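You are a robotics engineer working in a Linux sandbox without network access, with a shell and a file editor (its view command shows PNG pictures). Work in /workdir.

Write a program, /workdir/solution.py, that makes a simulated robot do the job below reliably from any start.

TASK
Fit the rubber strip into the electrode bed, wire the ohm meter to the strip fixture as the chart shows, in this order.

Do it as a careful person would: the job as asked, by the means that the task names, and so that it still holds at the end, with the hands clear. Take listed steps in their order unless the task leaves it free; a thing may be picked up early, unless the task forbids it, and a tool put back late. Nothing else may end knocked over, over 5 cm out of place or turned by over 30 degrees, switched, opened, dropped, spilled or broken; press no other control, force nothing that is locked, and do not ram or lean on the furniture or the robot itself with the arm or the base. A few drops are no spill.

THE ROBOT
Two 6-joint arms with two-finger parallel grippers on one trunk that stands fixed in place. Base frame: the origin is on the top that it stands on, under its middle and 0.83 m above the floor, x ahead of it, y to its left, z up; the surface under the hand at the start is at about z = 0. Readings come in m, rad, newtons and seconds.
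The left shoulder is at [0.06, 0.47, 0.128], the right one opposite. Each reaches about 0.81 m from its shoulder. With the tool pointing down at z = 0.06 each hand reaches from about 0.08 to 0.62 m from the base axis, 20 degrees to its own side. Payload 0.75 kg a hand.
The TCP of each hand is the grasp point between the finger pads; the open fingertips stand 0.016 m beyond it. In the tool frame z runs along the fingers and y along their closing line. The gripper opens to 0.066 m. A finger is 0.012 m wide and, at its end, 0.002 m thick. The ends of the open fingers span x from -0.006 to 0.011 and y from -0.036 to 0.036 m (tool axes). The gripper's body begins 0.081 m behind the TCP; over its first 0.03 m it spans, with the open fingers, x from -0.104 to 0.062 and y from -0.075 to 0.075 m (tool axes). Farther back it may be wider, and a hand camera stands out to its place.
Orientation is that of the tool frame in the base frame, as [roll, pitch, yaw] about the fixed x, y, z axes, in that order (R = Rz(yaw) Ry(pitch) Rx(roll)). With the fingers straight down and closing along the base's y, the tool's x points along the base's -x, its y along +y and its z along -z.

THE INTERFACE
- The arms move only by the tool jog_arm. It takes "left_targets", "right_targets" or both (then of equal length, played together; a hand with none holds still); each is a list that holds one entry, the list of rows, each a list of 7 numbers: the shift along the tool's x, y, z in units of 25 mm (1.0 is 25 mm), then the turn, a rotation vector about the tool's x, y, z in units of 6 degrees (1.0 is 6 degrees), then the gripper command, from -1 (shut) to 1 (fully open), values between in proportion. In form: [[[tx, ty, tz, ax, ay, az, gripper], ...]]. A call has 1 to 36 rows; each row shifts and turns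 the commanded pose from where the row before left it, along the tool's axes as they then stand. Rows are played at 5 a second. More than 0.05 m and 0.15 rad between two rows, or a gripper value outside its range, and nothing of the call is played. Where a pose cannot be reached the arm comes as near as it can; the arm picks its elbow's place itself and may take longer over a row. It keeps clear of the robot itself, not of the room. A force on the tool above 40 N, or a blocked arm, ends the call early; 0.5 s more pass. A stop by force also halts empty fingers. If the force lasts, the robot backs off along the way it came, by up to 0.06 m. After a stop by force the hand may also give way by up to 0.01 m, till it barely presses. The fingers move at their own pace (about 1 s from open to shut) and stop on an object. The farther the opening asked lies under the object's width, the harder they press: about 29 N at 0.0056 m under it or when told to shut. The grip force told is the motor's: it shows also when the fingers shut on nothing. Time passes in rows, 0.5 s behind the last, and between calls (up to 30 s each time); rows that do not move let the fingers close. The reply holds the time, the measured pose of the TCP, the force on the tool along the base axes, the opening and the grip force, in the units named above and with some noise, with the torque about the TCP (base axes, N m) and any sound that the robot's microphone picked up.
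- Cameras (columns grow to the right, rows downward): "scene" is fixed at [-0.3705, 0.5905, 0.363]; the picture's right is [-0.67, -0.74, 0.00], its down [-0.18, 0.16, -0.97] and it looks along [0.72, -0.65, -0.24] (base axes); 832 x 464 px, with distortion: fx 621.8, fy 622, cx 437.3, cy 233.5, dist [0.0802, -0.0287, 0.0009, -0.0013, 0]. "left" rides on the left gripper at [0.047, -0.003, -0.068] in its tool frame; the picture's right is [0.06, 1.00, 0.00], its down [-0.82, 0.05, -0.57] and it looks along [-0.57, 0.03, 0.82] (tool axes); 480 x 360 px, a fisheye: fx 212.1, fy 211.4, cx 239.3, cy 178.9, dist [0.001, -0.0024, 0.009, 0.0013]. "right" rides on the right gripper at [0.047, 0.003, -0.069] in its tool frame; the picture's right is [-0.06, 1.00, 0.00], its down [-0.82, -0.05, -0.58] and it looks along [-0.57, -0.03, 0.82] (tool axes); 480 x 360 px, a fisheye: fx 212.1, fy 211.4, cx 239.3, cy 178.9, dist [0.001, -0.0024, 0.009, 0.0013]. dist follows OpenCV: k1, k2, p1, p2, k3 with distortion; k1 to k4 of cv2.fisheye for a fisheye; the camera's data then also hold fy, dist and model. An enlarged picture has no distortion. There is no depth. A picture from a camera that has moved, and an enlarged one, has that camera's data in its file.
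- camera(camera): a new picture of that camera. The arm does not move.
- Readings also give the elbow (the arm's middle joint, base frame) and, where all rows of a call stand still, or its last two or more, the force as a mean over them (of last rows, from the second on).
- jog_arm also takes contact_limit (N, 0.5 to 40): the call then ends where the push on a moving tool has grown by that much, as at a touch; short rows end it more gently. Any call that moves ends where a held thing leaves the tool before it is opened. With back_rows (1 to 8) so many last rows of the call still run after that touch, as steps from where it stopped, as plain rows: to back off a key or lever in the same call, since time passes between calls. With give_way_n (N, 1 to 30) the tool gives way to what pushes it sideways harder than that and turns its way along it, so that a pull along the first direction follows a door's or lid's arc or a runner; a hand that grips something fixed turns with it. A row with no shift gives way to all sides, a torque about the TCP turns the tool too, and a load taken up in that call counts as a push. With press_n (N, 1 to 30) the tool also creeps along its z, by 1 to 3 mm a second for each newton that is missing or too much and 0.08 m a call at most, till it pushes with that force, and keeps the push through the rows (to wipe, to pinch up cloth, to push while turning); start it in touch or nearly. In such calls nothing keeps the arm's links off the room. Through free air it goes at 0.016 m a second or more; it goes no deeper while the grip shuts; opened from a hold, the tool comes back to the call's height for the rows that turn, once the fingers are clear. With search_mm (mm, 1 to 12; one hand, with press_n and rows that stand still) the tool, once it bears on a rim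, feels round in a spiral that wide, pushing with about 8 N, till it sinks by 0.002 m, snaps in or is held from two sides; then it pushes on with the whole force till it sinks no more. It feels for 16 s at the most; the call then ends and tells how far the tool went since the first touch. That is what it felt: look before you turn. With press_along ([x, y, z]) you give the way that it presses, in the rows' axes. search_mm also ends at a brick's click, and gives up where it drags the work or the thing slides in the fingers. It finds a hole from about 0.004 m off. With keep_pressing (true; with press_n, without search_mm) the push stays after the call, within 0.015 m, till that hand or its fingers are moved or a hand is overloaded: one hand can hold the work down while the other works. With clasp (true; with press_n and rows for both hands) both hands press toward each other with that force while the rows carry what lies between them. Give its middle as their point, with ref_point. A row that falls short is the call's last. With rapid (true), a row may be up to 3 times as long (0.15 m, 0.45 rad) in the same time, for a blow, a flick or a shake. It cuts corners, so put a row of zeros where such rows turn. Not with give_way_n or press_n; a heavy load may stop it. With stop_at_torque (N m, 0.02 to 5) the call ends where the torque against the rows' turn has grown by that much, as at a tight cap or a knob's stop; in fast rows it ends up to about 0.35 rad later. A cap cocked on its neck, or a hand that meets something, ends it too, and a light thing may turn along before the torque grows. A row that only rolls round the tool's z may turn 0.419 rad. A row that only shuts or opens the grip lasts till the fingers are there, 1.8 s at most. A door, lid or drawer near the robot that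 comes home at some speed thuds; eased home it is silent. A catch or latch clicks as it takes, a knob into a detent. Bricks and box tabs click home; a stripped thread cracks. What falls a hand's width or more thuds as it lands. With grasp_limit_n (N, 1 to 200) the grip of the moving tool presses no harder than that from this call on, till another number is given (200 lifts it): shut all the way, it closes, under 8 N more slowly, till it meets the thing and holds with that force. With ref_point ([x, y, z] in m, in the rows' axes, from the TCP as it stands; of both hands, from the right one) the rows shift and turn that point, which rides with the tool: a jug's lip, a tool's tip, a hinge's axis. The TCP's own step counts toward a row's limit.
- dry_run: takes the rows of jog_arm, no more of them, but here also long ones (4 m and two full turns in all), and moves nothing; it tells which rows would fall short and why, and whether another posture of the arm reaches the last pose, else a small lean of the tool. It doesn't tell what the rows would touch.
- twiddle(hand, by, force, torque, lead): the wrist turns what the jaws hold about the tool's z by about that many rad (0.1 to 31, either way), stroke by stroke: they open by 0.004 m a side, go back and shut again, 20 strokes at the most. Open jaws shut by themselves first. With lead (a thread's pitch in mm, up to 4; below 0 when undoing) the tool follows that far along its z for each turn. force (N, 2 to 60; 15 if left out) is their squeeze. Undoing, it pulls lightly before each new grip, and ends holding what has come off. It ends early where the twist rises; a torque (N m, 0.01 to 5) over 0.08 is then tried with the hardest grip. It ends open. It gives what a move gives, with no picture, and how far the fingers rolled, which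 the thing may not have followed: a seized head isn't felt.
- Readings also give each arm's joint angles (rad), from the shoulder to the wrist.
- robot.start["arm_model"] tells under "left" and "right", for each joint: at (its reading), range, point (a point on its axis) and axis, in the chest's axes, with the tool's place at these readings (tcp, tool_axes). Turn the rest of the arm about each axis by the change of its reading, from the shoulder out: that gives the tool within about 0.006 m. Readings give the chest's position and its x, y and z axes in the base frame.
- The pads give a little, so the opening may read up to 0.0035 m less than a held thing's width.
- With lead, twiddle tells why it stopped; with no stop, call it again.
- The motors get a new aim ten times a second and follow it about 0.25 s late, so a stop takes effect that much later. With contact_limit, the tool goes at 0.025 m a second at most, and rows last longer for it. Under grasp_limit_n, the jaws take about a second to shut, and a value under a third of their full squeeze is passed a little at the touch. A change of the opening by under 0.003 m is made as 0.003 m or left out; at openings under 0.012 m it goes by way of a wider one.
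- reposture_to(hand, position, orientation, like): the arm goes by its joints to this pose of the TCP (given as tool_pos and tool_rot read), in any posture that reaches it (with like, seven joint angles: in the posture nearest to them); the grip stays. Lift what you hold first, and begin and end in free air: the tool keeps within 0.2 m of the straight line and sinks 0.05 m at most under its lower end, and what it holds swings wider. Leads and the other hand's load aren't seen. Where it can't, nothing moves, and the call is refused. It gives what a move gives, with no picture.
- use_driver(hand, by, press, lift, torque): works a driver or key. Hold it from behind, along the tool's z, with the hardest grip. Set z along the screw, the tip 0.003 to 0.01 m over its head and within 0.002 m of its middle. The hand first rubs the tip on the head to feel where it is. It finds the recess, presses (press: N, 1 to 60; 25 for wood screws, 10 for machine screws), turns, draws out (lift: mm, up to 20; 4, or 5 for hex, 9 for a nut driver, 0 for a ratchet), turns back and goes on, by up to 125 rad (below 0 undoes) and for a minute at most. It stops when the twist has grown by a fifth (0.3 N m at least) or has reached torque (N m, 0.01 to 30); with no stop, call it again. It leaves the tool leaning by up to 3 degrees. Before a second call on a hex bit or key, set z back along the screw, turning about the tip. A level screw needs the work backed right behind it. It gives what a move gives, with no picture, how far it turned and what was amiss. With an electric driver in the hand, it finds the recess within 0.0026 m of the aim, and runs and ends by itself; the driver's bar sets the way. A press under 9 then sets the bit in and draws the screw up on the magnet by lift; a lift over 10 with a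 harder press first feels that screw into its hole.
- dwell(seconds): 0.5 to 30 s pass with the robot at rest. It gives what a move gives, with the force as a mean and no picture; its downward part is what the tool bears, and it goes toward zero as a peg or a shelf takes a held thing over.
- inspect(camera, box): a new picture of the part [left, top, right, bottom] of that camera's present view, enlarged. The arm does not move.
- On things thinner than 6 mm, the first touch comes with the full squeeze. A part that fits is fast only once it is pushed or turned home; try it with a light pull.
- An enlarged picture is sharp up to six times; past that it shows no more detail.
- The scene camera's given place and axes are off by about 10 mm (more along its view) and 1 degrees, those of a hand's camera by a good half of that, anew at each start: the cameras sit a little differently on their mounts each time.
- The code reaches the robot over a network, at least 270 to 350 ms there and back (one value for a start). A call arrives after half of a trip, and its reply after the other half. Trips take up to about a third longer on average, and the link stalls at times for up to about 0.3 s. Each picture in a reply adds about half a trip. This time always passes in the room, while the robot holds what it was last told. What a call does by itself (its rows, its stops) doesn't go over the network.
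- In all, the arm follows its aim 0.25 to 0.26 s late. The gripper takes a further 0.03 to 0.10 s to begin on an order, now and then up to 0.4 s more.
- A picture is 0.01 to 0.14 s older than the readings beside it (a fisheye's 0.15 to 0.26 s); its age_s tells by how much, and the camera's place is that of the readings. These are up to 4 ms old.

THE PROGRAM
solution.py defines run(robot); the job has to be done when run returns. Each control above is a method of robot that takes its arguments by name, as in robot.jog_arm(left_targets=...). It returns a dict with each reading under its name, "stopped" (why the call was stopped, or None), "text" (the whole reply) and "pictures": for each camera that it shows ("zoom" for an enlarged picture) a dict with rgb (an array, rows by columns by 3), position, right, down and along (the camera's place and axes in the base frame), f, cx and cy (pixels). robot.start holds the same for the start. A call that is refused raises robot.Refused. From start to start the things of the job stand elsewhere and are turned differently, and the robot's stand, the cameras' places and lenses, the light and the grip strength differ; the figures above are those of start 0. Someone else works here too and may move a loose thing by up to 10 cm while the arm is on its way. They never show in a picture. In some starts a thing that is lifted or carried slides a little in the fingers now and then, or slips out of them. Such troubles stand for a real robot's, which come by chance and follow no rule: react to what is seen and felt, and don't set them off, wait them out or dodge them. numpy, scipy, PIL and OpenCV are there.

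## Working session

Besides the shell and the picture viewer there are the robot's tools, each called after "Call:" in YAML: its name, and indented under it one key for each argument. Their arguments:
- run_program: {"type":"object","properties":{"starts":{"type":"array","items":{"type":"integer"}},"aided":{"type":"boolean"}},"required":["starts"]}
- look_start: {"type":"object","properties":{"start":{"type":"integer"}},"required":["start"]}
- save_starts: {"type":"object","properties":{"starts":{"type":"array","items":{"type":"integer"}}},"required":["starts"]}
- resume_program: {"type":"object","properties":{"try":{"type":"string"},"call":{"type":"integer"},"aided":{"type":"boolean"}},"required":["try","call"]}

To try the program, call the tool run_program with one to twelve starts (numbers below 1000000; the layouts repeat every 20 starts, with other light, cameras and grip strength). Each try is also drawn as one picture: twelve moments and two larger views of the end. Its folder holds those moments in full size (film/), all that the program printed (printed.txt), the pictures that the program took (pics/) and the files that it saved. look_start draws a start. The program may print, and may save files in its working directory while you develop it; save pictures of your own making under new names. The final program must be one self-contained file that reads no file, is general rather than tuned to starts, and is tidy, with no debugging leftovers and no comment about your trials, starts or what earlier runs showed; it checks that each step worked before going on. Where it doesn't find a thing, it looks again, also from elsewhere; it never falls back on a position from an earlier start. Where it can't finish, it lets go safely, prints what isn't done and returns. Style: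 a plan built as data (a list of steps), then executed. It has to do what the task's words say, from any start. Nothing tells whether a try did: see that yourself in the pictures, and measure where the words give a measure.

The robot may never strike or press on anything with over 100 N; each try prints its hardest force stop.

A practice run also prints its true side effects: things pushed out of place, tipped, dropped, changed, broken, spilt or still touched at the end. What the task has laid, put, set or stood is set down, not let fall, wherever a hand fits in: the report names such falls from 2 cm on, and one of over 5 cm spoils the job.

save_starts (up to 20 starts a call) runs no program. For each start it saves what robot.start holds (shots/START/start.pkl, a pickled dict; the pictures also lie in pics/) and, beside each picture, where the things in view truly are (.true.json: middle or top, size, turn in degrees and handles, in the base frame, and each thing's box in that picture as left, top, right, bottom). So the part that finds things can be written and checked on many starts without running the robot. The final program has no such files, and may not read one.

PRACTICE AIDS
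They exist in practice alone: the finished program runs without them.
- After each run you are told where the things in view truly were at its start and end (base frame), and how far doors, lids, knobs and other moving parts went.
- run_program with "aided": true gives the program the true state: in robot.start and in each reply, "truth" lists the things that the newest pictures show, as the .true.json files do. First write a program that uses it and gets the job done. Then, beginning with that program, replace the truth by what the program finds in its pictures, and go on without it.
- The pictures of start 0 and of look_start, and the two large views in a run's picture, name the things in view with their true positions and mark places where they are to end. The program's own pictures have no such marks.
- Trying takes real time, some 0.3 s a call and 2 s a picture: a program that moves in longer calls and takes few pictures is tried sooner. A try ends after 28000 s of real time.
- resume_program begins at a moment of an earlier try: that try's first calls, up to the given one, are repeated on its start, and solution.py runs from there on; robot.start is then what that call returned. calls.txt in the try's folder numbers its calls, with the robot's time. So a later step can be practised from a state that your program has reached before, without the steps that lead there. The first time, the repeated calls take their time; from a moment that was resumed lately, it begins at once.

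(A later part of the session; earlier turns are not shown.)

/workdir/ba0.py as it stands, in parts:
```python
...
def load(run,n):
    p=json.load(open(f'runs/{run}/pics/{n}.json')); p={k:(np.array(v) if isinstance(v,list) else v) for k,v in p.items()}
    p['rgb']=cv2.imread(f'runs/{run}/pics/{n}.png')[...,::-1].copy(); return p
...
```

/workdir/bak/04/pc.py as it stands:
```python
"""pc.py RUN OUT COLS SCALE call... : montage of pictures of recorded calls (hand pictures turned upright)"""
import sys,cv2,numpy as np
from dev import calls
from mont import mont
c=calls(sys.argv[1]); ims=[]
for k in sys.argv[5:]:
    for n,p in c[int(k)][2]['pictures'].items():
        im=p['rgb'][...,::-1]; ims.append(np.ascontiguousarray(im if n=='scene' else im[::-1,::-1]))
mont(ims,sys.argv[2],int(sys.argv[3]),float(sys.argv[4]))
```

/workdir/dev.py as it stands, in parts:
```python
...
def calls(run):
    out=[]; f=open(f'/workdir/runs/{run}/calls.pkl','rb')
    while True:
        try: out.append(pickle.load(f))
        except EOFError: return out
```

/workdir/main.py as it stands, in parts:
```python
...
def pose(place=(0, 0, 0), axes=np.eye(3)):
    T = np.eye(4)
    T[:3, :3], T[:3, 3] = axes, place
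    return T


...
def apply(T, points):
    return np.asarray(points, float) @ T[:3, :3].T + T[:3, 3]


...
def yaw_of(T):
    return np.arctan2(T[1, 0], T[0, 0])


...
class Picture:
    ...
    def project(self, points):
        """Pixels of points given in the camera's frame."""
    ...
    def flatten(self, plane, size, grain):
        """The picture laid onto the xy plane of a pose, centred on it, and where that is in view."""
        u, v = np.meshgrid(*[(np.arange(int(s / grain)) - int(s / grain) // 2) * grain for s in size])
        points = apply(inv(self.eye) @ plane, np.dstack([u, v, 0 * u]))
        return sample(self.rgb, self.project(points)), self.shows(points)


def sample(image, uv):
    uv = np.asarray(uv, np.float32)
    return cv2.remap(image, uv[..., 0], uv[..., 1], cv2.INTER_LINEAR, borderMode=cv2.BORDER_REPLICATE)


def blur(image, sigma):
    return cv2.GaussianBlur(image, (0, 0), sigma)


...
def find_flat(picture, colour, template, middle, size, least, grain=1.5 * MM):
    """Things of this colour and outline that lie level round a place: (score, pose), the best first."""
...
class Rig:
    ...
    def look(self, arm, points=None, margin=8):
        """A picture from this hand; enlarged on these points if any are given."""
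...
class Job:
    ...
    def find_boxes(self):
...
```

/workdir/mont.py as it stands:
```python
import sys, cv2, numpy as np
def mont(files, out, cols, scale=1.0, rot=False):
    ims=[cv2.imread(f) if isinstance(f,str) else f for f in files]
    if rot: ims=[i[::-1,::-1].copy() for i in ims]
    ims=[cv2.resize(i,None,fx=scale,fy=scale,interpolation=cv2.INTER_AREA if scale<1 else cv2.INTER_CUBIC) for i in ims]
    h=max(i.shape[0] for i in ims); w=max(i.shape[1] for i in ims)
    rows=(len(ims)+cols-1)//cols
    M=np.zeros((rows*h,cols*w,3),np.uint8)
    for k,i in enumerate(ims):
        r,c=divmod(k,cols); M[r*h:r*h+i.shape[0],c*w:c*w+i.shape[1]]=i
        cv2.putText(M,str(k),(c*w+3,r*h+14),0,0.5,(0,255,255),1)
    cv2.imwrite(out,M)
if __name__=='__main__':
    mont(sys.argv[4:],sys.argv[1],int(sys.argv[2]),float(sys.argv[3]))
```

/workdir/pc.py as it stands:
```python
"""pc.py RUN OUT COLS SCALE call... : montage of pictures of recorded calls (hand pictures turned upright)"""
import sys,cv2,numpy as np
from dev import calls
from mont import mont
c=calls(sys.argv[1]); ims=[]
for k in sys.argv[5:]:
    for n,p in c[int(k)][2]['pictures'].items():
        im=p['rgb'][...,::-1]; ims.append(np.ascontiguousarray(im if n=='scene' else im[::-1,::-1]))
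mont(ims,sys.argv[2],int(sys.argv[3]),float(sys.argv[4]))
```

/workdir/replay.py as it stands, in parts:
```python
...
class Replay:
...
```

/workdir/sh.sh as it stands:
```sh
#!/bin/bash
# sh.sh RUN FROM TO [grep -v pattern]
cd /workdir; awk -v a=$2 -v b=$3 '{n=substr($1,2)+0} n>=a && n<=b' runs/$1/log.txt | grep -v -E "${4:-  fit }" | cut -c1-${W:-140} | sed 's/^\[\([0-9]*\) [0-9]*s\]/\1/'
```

View /workdir/runs/034_start605/film.png

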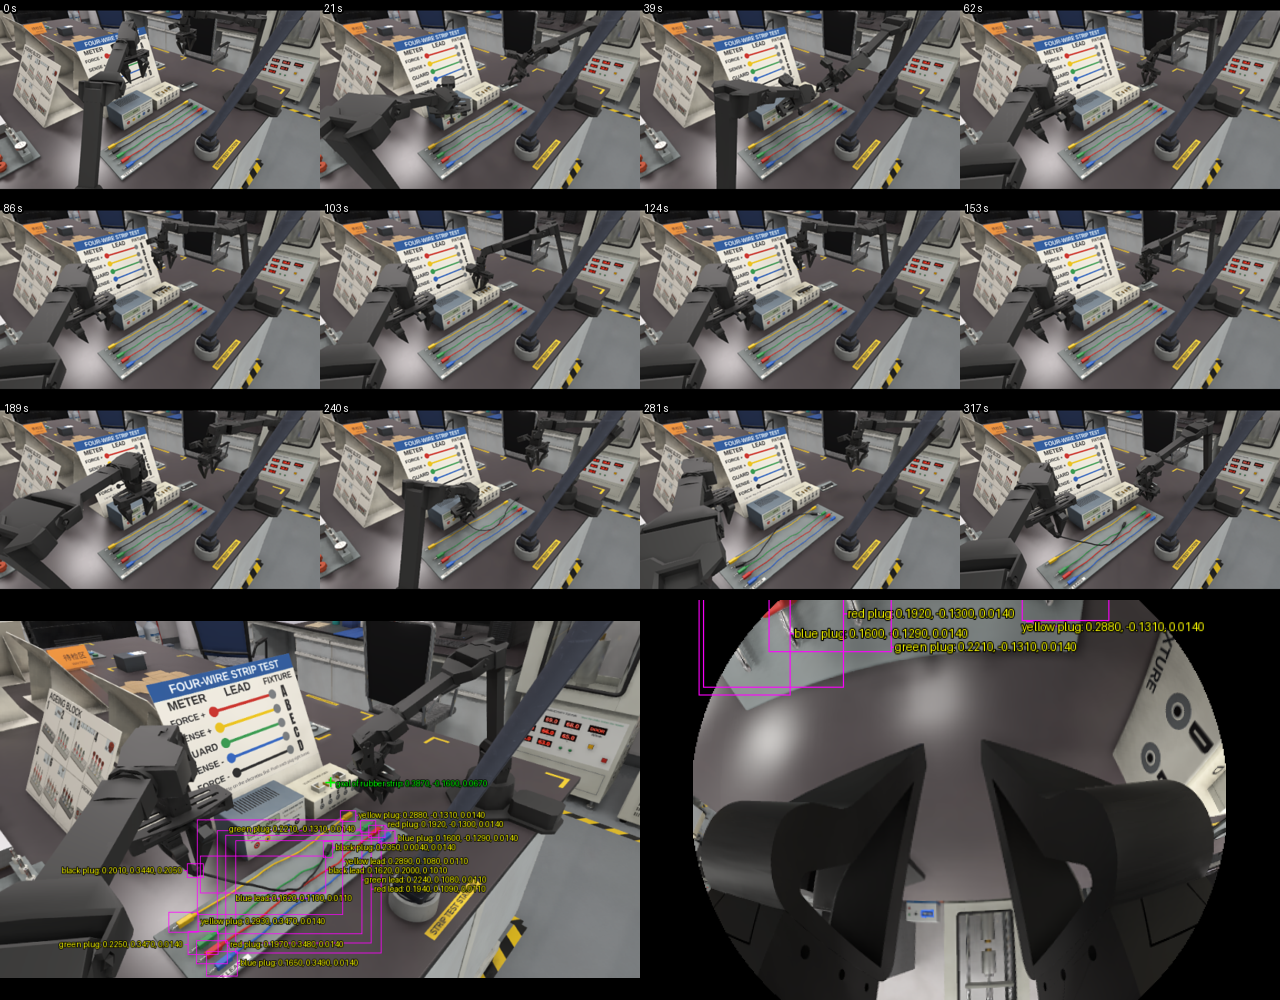

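```bash
cd /workdir && cat > t_mat.py <<'E'
import sys, numpy as np
from dev import calls
for run in sys.argv[1:]:
    c=calls(run); last=None; print('==',run)
    for k,(n,kk,r) in enumerate(c):
        t=[x for x in r.get('truth',[]) if x['name']=='blue lead']
        if t:
            v=np.array(t[0]['corners'])[[0,2],:2].ravel()
            if last is None or np.abs(v-last).max()>.0015: print(k,'(prev seen',lk if last is not None else None,')',r.get('clock'),v); last=v
            lk=k
E
python3 t_mat.py 034_start605 034_start616 034_start601; ./sh.sh 034_start605 150 175; ./sh.sh 034_start616 150 185
```

```text
== 034_start605
0 (prev seen None ) 0.0 [ 0.171  0.239  0.147 -0.185]
156 (prev seen 155 ) 271.2 [ 0.159 -0.102  0.164  0.322]
== 034_start616
0 (prev seen None ) 0.0 [ 0.121 -0.136  0.119  0.288]
156 (prev seen 155 ) 255.9 [ 0.155 -0.132  0.124  0.291]
== 034_start601
0 (prev seen None ) 0.0 [ 0.131  0.288  0.097 -0.135]
135 (prev seen 134 ) 226.5 [ 0.13   0.285  0.096 -0.138]
152   run_up left [-0.79 -0.65  0.58] F [-0.2 -0.5  2.1]
156 > release black plug for the meter
167 TRUE side {'name': 'black plug', 'centre': [0.257, 0.34, 0.014], 'size': [0.012, 0.012, 0.058], 'yaw': -20.0, 'tilt': 90, 'foot_t
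167 > grasp black plug for the meter
171   run_up left [ 2.06 -0.31  1.65] F [ 0.  -1.2 10.9]
172   run_up left [0.2  1.48 1.82] F [ 0.6 -0.6 11.8]
173   run_up left [-0.17 -1.14  1.47] F [-5.2  2.  22.1]
174   ! jog_arm ['stopped in row 1 (left hand): the force on the tool passed its limit at 40 N (the readings are from after the stop)
174 TROUBLE side stopped in row 1 (left hand): the force on the tool passed its limit at 40 N (the readings are from after the stop);
175 > grasp black plug for the fixture
152   run_up left [ 0.96 -0.38  0.44] F [-0.1  0.7  8. ]
156 > release black plug for the meter
167 TRUE side {'name': 'black plug', 'centre': [0.24, 0.399, 0.008], 'size': [0.012, 0.012, 0.058], 'yaw': -36.0, 'tilt': 87, 'foot_t
167 > grasp black plug for the meter
171   run_up left [-1.87  0.98  3.76] F [ 0.7 -1.4  1.7]
172   run_up left [0.05 0.27 4.74] F [0.2 0.2 2.5]
173   run_up left [-0.26  0.15  4.33] F [ 1.1 -1.1  1.5]
176 > rest_for black plug for the meter
178 > release black plug for the meter
181 > grasp black plug for the fixture
184 Traceback (most recent call last):
```

```bash
cd /workdir && python3 - <<'E'
from dev import calls
for r in ('034_start605','034_start616'):
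    c=calls(r)
    for k in range(148,162): 
        n,kk,x=c[k]; print(k,n,x.get('clock'),x.get('left_tool_pos'),x.get('left_contact_force'),x.get('left_opening'),x.get('heard'),[ (t['centre']) for t in x.get('truth',[]) if t['name'] in('black plug',)])
E
python3 pc.py 034_start605 v/a.png 3 1 150 155 161;  python3 pc.py 034_start616 v/b.png 3 1 150 155 161; python3 mont.py v/c.png 1 1 v/a.png v/b.png
```

```text
148 inspect None None None None None [[0.323, 0.073, 0.012], [0.254, -0.298, 0.007]]
149 jog_arm 256.0 [0.3176, 0.0753, 0.0565] [-1.0, -1.2, 1.3] 0.0204 None [[0.323, 0.073, 0.012], [0.254, -0.298, 0.007]]
150 inspect None None None None None [[0.323, 0.073, 0.012], [0.254, -0.298, 0.007]]
151 jog_arm 259.0 [0.3209, 0.0754, 0.0313] [2.6, -4.9, -2.1] 0.0204 None [[0.323, 0.074, 0.012], [0.254, -0.298, 0.007]]
152 jog_arm 261.7 [0.318, 0.0734, 0.0272] [-0.2, -0.5, 2.1] 0.0204 None [[0.323, 0.074, 0.012], [0.254, -0.298, 0.007]]
153 jog_arm 263.5 [0.3181, 0.0736, 0.0269] [-1.0, 0.5, 3.8] 0.0109 None [[0.323, 0.075, 0.012], [0.254, -0.298, 0.007]]
154 jog_arm 266.6 [0.2992, 0.0769, 0.0623] [1.2, -1.3, -2.9] 0.0109 None [[0.299, 0.075, 0.048], [0.254, -0.298, 0.007]]
155 inspect None None None None None [[0.299, 0.075, 0.048], [0.254, -0.298, 0.007]]
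156 jog_arm 271.2 [0.2704, 0.3203, 0.0477] [-0.1, -0.8, 2.3] 0.0109 None [[0.269, 0.329, 0.033], [0.248, -0.092, 0.014]]
157 jog_arm 272.5 [0.2703, 0.3203, 0.0475] [-1.0, 1.3, 0.0] 0.0109 None [[0.269, 0.329, 0.033], [0.248, -0.092, 0.014]]
158 jog_arm 274.3 [0.2705, 0.3201, 0.0477] [-0.6, 0.2, -0.2] 0.0229 None [[0.257, 0.34, 0.014], [0.248, -0.092, 0.014]]
159 jog_arm 276.0 [0.2648, 0.3131, 0.0813] [1.5, 0.0, -3.5] 0.0229 None [[0.257, 0.34, 0.014], [0.248, -0.092, 0.014]]
160 jog_arm 281.1 [0.2762, 0.3691, 0.2168] [-2.2, 0.9, -2.5] 0.0659 None [[0.257, 0.34, 0.014], [0.248, -0.092, 0.014]]
161 camera None None None None None [[0.257, 0.34, 0.014], [0.248, -0.092, 0.014]]
148 inspect None None None None None [[0.265, 0.149, 0.016], [0.234, -0.244, 0.007]]
149 jog_arm 241.3 [0.2608, 0.1471, 0.0564] [-0.3, -0.8, 3.1] 0.0199 None [[0.265, 0.149, 0.016], [0.234, -0.244, 0.007]]
150 inspect None None None None None [[0.265, 0.149, 0.016], [0.234, -0.244, 0.007]]
151 jog_arm 244.1 [0.2585, 0.147, 0.0367] [2.2, -4.7, -2.1] 0.0199 None [[0.265, 0.149, 0.016], [0.234, -0.244, 0.007]]
152 jog_arm 246.7 [0.2597, 0.1463, 0.0294] [-0.1, 0.7, 8.0] 0.0203 None [[0.265, 0.149, 0.016], [0.234, -0.244, 0.007]]
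153 jog_arm 248.6 [0.2599, 0.1461, 0.0281] [0.1, -0.3, 6.6] 0.0108 None [[0.265, 0.149, 0.016], [0.234, -0.244, 0.007]]
154 jog_arm 251.7 [0.24, 0.1437, 0.0617] [0.8, 0.0, -4.5] 0.0108 None [[0.239, 0.142, 0.05], [0.234, -0.244, 0.007]]
155 inspect None None None None None [[0.239, 0.142, 0.05], [0.234, -0.244, 0.007]]
156 jog_arm 255.9 [0.2492, 0.3863, 0.044] [0.8, -1.4, 2.7] 0.0108 None [[0.248, 0.394, 0.033], [0.285, 0.124, 0.013]]
157 jog_arm 257.1 [0.2486, 0.3865, 0.0435] [1.6, -0.3, -2.8] 0.0108 None [[0.248, 0.393, 0.032], [0.285, 0.124, 0.013]]
158 jog_arm 259.0 [0.2489, 0.3865, 0.0436] [1.0, -1.9, -0.4] 0.0228 None [[0.24, 0.399, 0.008], [0.284, 0.124, 0.013]]
159 jog_arm 260.7 [0.2442, 0.3778, 0.0763] [0.6, -0.4, -3.5] 0.0228 None [[0.24, 0.399, 0.008], [0.284, 0.124, 0.013]]
160 jog_arm 266.3 [0.2393, 0.4325, 0.2142] [-3.0, 0.2, -3.1] 0.0659 None [[0.24, 0.399, 0.008], [0.284, 0.124, 0.013]]
161 camera None None None None None [[0.24, 0.399, 0.008], [0.284, 0.124, 0.013]]
```

View /workdir/v/c.png

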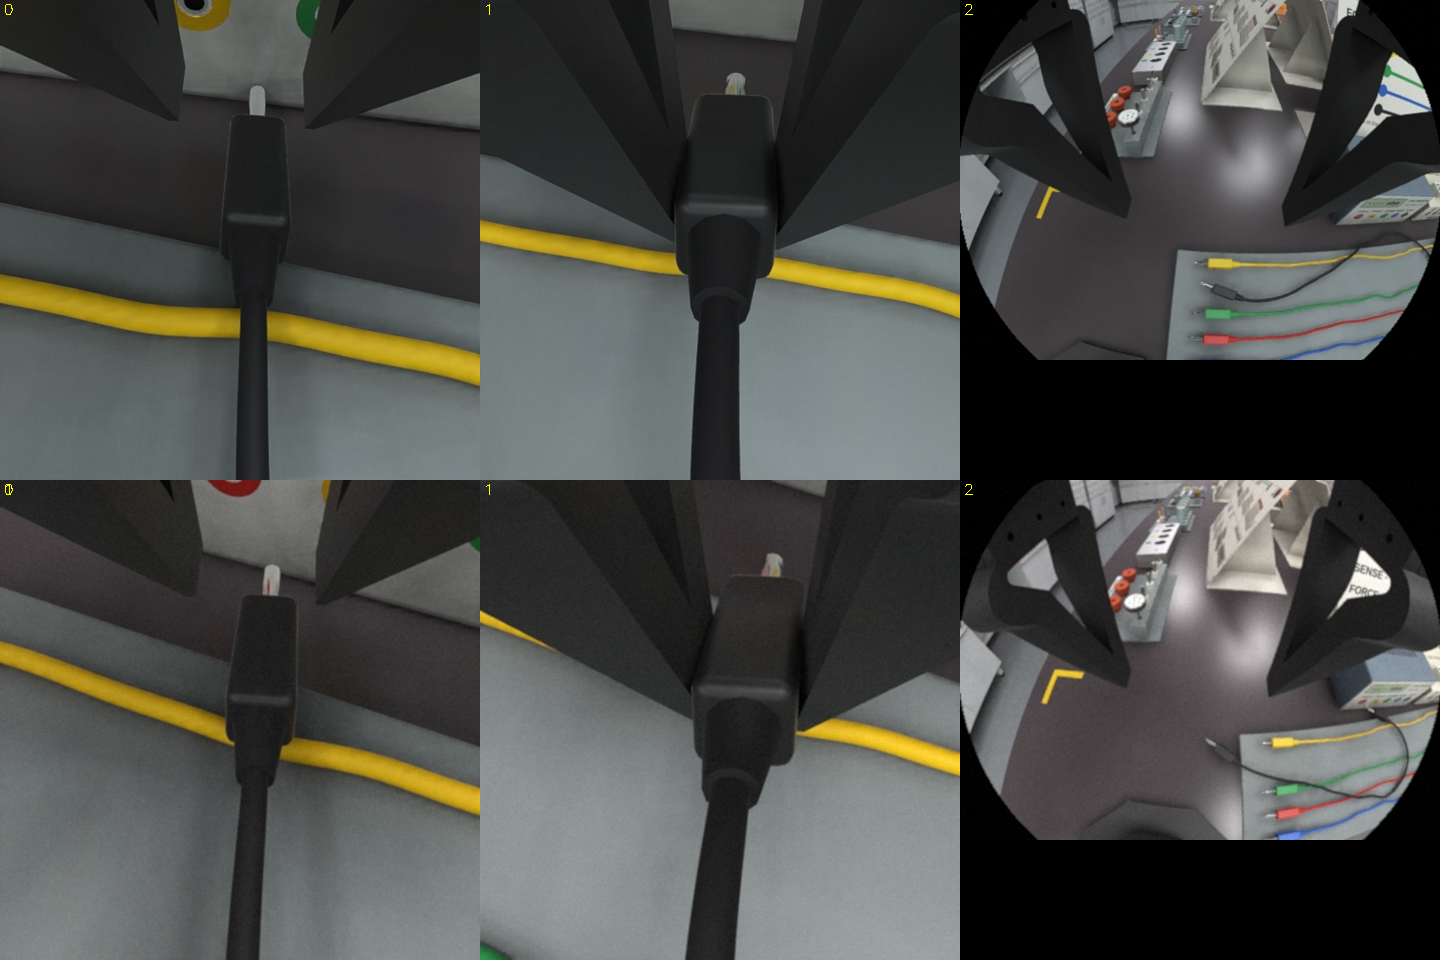

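```bash
cd /workdir && cat > t_dark2.py <<'E'
import pickle, glob, main as M, numpy as np, cv2, sys
from mont import mont
from dbg import overlay
D=[(f,pickle.load(open(f,'rb'))) for f in sorted(glob.glob('runs/034_*/data/*.pkl'))]
for kind,out in (('Strip','v/a.png'),('Plug','v/b.png')):
    ims=[]
    for f,d in D:
        if d['kind']==kind:
            p=d['pics']['zoom0']; im=cv2.resize(p.rgb[::-1,::-1,::-1].astype(np.uint8),(230,230),interpolation=cv2.INTER_AREA)
            cv2.putText(im,f[14:17]+' '+d['tag'],(30,14),0,.5,(0,255,0),1); ims.append(im)
    mont(ims,out,7,1); print(kind,len(ims))
E
python3 t_dark2.py
```

```text
Strip 28
Plug 14
```

View /workdir/v/a.png

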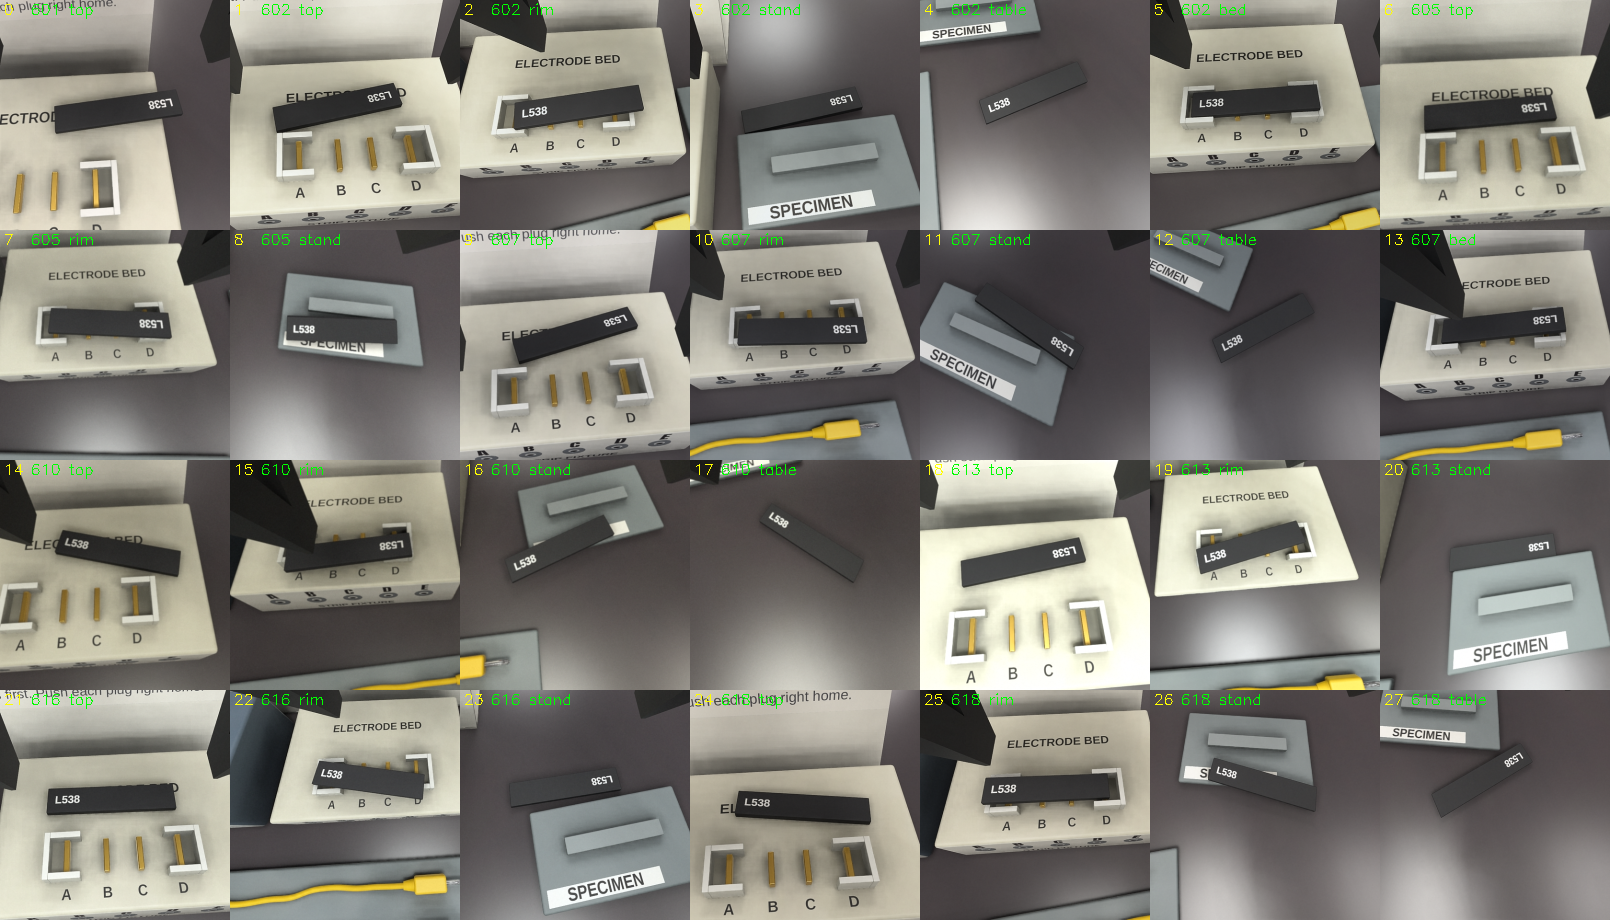

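View /workdir/v/b.png

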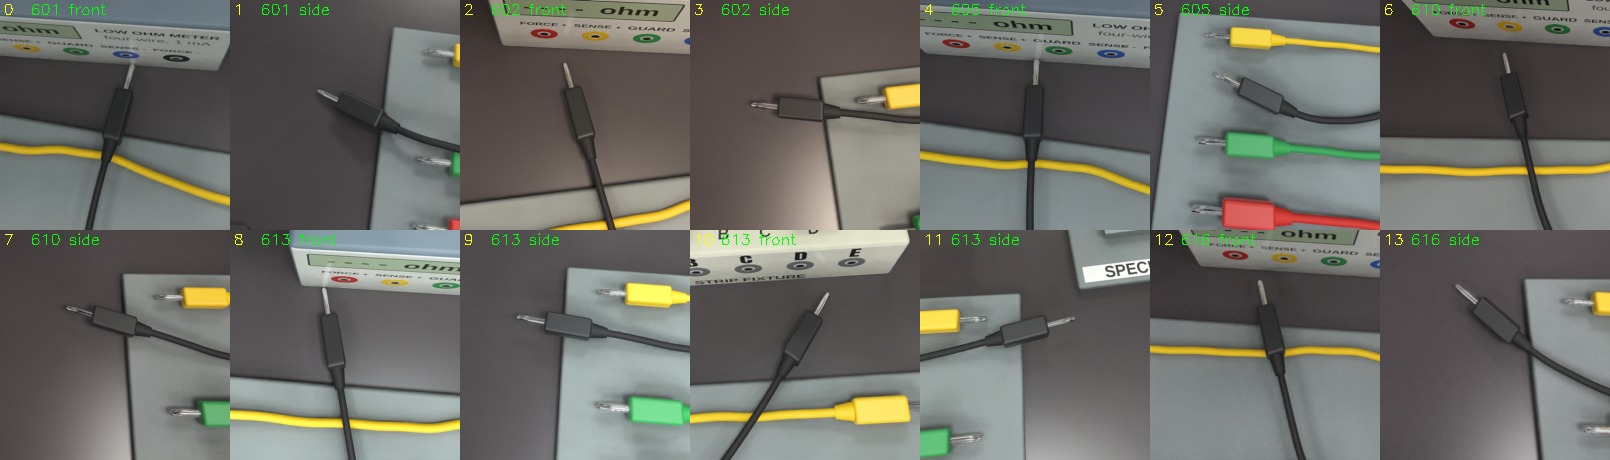

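```bash
cd /workdir && cat > t_dark3.py <<'E'
import pickle, glob, main as M, numpy as np, cv2, sys
from mont import mont
D=[(f,pickle.load(open(f,'rb'))) for f in sorted(glob.glob('runs/034_*/data/*.pkl'))]
ims=[]
for f,d in D:
    if (d['tag'] in('table',) or f[14:17] in('613','616') and d['tag']=='stand') or d['kind']=='Plug' and d['tag']=='front' and f[14:17] in('602','610','613'):
        p=d['pics']['zoom0']; rgb=p.rgb[::-1,::-1]; s=lambda a:cv2.resize(np.clip(a,0,255).astype(np.uint8),(260,260),interpolation=cv2.INTER_AREA)
        R,G,B=np.moveaxis(M.blur(rgb,1.5),2,0); v=(R+G+B)/3
        g=lambda a:np.dstack([a]*3)
        ims.append([s(g(v*3-60)),s(g(128+(R-G)/(v+10)*900)),s(g(128+(B-G)/(v+10)*900))])
        hp=rgb-M.blur(rgb,2); print(f[14:17],d['tag'],'noise',[round(float(np.median(np.abs(x)))*1.48,2) for x in (hp.mean(-1),hp[...,0]-hp[...,1])])
ims=ims[:6]+ims[7:9]
mont([i[k] for k in range(3) for i in ims],'v/a.png',len(ims),.75)
E
python3 t_dark3.py
```

```text
602 table noise [0.78, 0.61]
602 front noise [0.92, 0.66]
607 table noise [0.71, 0.58]
610 table noise [1.17, 0.84]
610 front noise [0.78, 0.59]
613 stand noise [0.85, 0.66]
613 front noise [1.11, 0.75]
613 front noise [1.02, 0.67]
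616 stand noise [1.26, 0.83]
618 table noise [0.89, 0.67]
```

View /workdir/v/a.png

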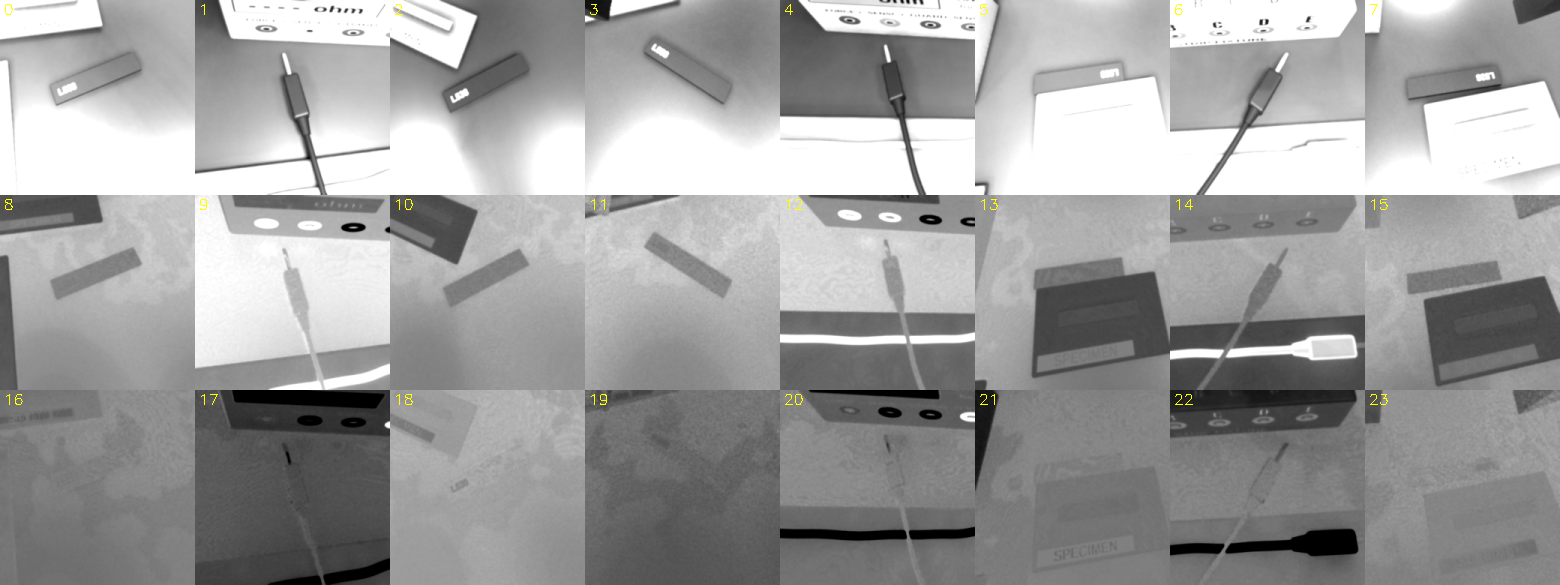

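```bash
cd /workdir && cat > t_dark4.py <<'E'
"""table colour per camera from the first box lookout, against the colours round the black things"""
import pickle, glob, main as M, numpy as np, cv2, sys
from replay import Replay, End
def table_colour(picture,middle):
    flat,seen=picture.flatten(M.pose(middle),(.6,.8),.004); px=flat[seen]; v=px.mean(1)
    return np.median(px[v<np.percentile(v,25)],0)
tint=lambda c:((c[0]-c[1])/c.mean(),(c[2]-c[1])/c.mean())
out={}
for run in sorted(glob.glob('runs/034_*'))+sorted(glob.glob('runs/033_*')):
    run=run[5:]; robot=Replay(run); job=M.Job(robot); pics={}; look=job.rig.look
    def l(arm,*a,**k):
        p=look(arm,*a,**k)
        if not a: pics[arm.side]=p
        return p
    job.rig.look=l; job.find_boxes()
    for side,p in pics.items():
        c=out[run,side]=table_colour(p,[.4,0,0]); s=''
        for f in sorted(glob.glob(f'runs/{run}/data/*.pkl')):
            d=pickle.load(open(f,'rb'))
            if d['side']==side and d['tag'] in('table','front'):
                for name in ('zoom0','near'):
                    if name not in d['pics']: continue
                    q=d['pics'][name]; T=M.inv(q.eye)@d['T']
                    g=lambda P:np.median(M.sample(q.rgb,q.project(M.apply(T,np.array(P)*.001))[None])[0],0)
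                    i=g([[x,0,4] for x in (-14,-12,-10,-8,-6)]); o=g([[x,y,-3] for x in (-10,-5,0) for y in (-25,25)])
                    s+='  in %3.0f %.3f out %3.0f %.3f |'%(i.mean(),tint(i)[0],o.mean(),tint(o)[0])
        if s: print(run[-3:],side[0],'%3.0f %.3f'%(c.mean(),tint(c)[0]),s)
pickle.dump(out,open('dark/table.pkl','wb'))
E
python3 t_dark4.py
```

```text
601 l  67 0.055   in  36 -0.007 out  60 0.044 |  in  29 -0.042 out  48 0.055 |
602 l  72 0.156   in  55 0.072 out  77 0.150 |  in  45 0.080 out  70 0.138 |
602 r  70 0.062   in  73 0.004 out  82 0.074 |  in  69 0.014 out  81 0.078 |
605 l  66 0.041   in  46 -0.033 out  63 0.048 |  in  29 -0.053 out  48 0.046 |
607 r  71 0.061   in  51 0.000 out  62 0.066 |  in  53 -0.002 out  62 0.065 |
610 l  72 0.104   in  42 0.042 out  60 0.107 |  in  27 0.019 out  43 0.087 |
610 r  68 0.065   in  64 -0.002 out  77 0.081 |  in  50 0.019 out  62 0.099 |
613 l  87 0.045   in  65 -0.018 out  91 0.032 |  in  33 -0.029 out  52 0.044 |
613 r  95 0.039   in  57 -0.013 out  77 0.046 |  in  58 -0.017 out  74 0.078 |
616 l  75 0.088   in  46 -0.011 out  61 0.061 |  in  29 0.024 out  50 0.052 |
618 r  63 0.074   in  60 0.019 out  78 0.092 |  in  56 0.016 out  82 0.063 |
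```

```bash
cd /workdir && cat > t_dark5.py <<'E'
import pickle, glob, main as M, numpy as np, cv2, sys
from main import *
from mont import mont
from dbg import overlay
TAB=pickle.load(open('dark/table.pkl','rb'))
D=[(f,pickle.load(open(f,'rb'))) for f in sorted(glob.glob('runs/034_*/data/*.pkl'))]
def redness(rgb): return (rgb[...,0]-rgb[...,1])/(rgb.mean(-1)+1)
def lighten(picture,table,g=1.6):
    light=copy(picture); gain=np.interp(redness(blur(picture.rgb,1.0))-redness(table),[-.055,-.025],[1,g])
    light.rgb=picture.rgb*np.float32(gain)[...,None]; return light
if __name__=='__main__':
  base=M.likeness
  for f,d in D:
    table=TAB[f.split('/')[1],d['side']]; K=getattr(M,d['kind']); T=d['T']; s=f[14:17]+' %-5s '%d['tag']
    for name in ('full0','full1','wide0'):
        for var in (0,1):
            p=d['pics'][name]
            M.likeness=base
            if var:
                p=lighten(p,table)
                M.likeness=lambda rgb,c,g:base(rgb,c,g)*np.clip((1.6-rgb.mean(-1)/table.mean())/.4,0,1)
            h=min(K.HEIGHTS,key=lambda h:abs(h-T[2,3]))
            found=find_flat(p,'black',K.TEMPLATE,np.r_[T[:2,3],h],(.3,.3),.25)
            hit=[(k,sc) for k,(sc,G) in enumerate(found) if np.linalg.norm((G-T)[:2,3])<.012 and (abs(np.cos(yaw_of(G)-yaw_of(T)))if K is Strip else np.cos(yaw_of(G)-yaw_of(T)))>.95]
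            other=[sc for k,(sc,G) in enumerate(found) if np.linalg.norm((G-T)[:2,3])>.03]
            s+=('%d %.2f'%hit[0] if hit else '-     ')+('/%.2f'%other[0] if other else '/    ')+('  ' if not var else ' | ')
    print(d['kind'][0],s,flush=True)
E
python3 t_dark5.py
```

```text
S 601 top   1 0.76/0.82  0 0.71/0.34 | -     /0.62  -     /0.44 | 1 0.79/0.81  -     /0.28 | 
P 601 front -     /0.72  0 0.77/0.68 | 3 0.49/0.55  0 0.76/0.66 | -     /0.76  0 0.85/0.71 | 
P 601 side  1 0.52/0.58  0 0.79/0.70 | -     /0.68  0 0.82/0.69 | 0 0.68/0.59  0 0.86/0.71 | 
S 602 top   0 0.89/0.73  0 0.92/0.68 | 1 0.70/0.73  -     /0.48 | 0 0.91/0.71  0 0.94/0.71 | 
S 602 rim   2 0.66/0.79  0 0.88/0.81 | 0 0.76/0.60  0 0.79/0.55 | 1 0.68/0.77  0 0.91/0.79 | 
S 602 stand 2 0.48/0.60  0 0.86/0.40 | 0 0.80/0.55  0 0.92/0.38 | 2 0.53/0.58  0 0.93/0.39 | 
S 602 table -     /0.43  0 0.84/0.39 | -     /0.39  0 0.85/0.34 | -     /0.42  0 0.93/0.38 | 
S 602 bed   0 0.80/0.78  0 0.90/0.63 | 0 0.78/0.63  0 0.82/0.47 | 1 0.72/0.80  0 0.95/0.75 | 
P 602 front -     /0.61  -     /0.62 | -     /0.57  -     /0.68 | 0 0.68/0.57  0 0.93/0.70 | 
P 602 side  -     /0.63  0 0.93/0.70 | -     /0.80  0 0.92/0.79 | 0 0.66/0.53  0 0.96/0.76 | 
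S 605 top   0 0.86/0.60  0 0.91/0.51 | 0 0.87/0.52  0 0.88/0.34 | 0 0.83/0.60  0 0.91/0.43 | 
S 605 rim   0 0.78/0.59  0 0.86/0.57 | -     /0.46  0 0.56/0.34 | 0 0.73/0.63  0 0.84/0.49 | 
S 605 stand 0 0.80/0.34  0 0.86/0.40 | 2 0.38/0.58  0 0.79/0.33 | 0 0.77/0.33  0 0.89/0.41 | 
P 605 front -     /0.60  0 0.87/0.73 | -     /0.57  0 0.80/0.71 | -     /0.59  0 0.85/0.79 | 
P 605 side  0 0.63/0.59  0 0.82/0.59 | 0 0.66/0.59  0 0.92/0.70 | 0 0.69/0.61  0 0.84/0.59 | 
S 607 top   0 0.92/0.62  0 0.91/0.55 | 1 0.67/0.59  1 0.66/0.44 | 0 0.90/0.62  0 0.66/0.32 | 
S 607 rim   0 0.73/0.59  0 0.85/0.63 | -     /0.59  0 0.73/0.39 | 0 0.72/0.63  0 0.84/0.68 | 
S 607 stand -     /0.40  0 0.59/0.36 | -     /      2 0.31/0.46 | -     /0.35  0 0.69/0.38 | 
S 607 table -     /0.34  0 0.85/0.36 | -     /      -     /0.33 | -     /0.36  0 0.92/0.37 | 
S 607 bed   0 0.75/0.69  0 0.88/0.50 | -     /0.57  0 0.77/0.58 | 1 0.68/0.69  0 0.86/0.65 | 
S 610 top   0 0.89/0.70  0 0.90/0.39 | 0 0.91/0.39  -     /0.32 | 0 0.88/0.73  0 0.92/0.37 | 
S 610 rim   0 0.73/0.41  0 0.79/0.29 | -     /0.42  -     /0.31 | 0 0.67/0.52  0 0.78/0.33 | 
S 610 stand -     /0.56  0 0.60/0.38 | 2 0.39/0.56  0 0.55/0.51 | -     /0.50  0 0.70/0.42 | 
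S 610 table -     /0.32  0 0.73/0.31 | -     /0.31  0 0.73/0.31 | -     /0.30  0 0.80/0.34 | 
P 610 front -     /0.61  0 0.74/0.71 | -     /0.61  0 0.71/0.70 | -     /0.68  0 0.71/0.63 | 
P 610 side  -     /0.56  0 0.83/0.67 | -     /0.73  0 0.86/0.72 | -     /0.57  0 0.83/0.66 | 
S 613 top   0 0.94/0.75  -     /0.73 | 0 0.81/0.73  -     /0.39 | 0 0.94/0.69  -     /0.45 | 
S 613 rim   1 0.77/0.78  -     /0.65 | 0 0.76/0.45  -     /0.36 | 1 0.71/0.72  -     /0.63 | 
S 613 stand -     /0.30  0 0.77/0.35 | 3 0.31/0.36  0 0.82/0.37 | 0 0.31/0.27  0 0.86/0.36 | 
P 613 front -     /0.64  1 0.70/0.72 | -     /0.55  0 0.72/0.67 | 1 0.60/0.61  0 0.74/0.70 | 
P 613 side  -     /0.56  0 0.74/0.65 | -     /0.59  0 0.78/0.68 | -     /0.56  0 0.74/0.62 | 
P 613 front -     /0.63  2 0.67/0.84 | -     /0.58  -     /0.85 | -     /0.65  1 0.84/0.86 | 
P 613 side  -     /0.72  1 0.79/0.80 | -     /0.76  1 0.81/0.94 | -     /0.71  1 0.78/0.78 | 
S 616 top   0 0.92/0.74  -     /0.55 | 0 0.93/0.49  -     /0.35 | 0 0.92/0.73  0 0.95/0.75 | 
S 616 rim   1 0.79/0.81  0 0.77/0.39 | -     /0.52  -     /0.53 | 0 0.80/0.78  0 0.90/0.67 | 
S 616 stand -     /0.45  0 0.77/0.33 | -     /0.41  0 0.83/0.34 | -     /0.44  0 0.84/0.31 | 
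P 616 front 1 0.54/0.54  0 0.73/0.62 | -     /0.63  0 0.67/0.63 | 1 0.54/0.55  0 0.79/0.69 | 
P 616 side  -     /0.68  0 0.76/0.70 | -     /0.71  0 0.75/0.70 | -     /0.71  0 0.82/0.79 | 
S 618 top   0 0.91/0.55  0 0.80/0.55 | 0 0.92/0.38  0 0.81/0.39 | 0 0.91/0.53  0 0.54/0.31 | 
S 618 rim   1 0.72/0.58  0 0.86/0.53 | 0 0.71/0.42  0 0.54/0.31 | 0 0.73/0.61  0 0.82/0.45 | 
S 618 stand 0 0.37/0.33  0 0.85/0.35 | -     /0.44  0 0.69/0.32 | 0 0.42/0.34  0 0.88/0.40 | 
S 618 table -     /0.38  0 0.73/0.35 | -     /0.36  0 0.73/0.31 | -     /0.38  0 0.84/0.34 | 
```

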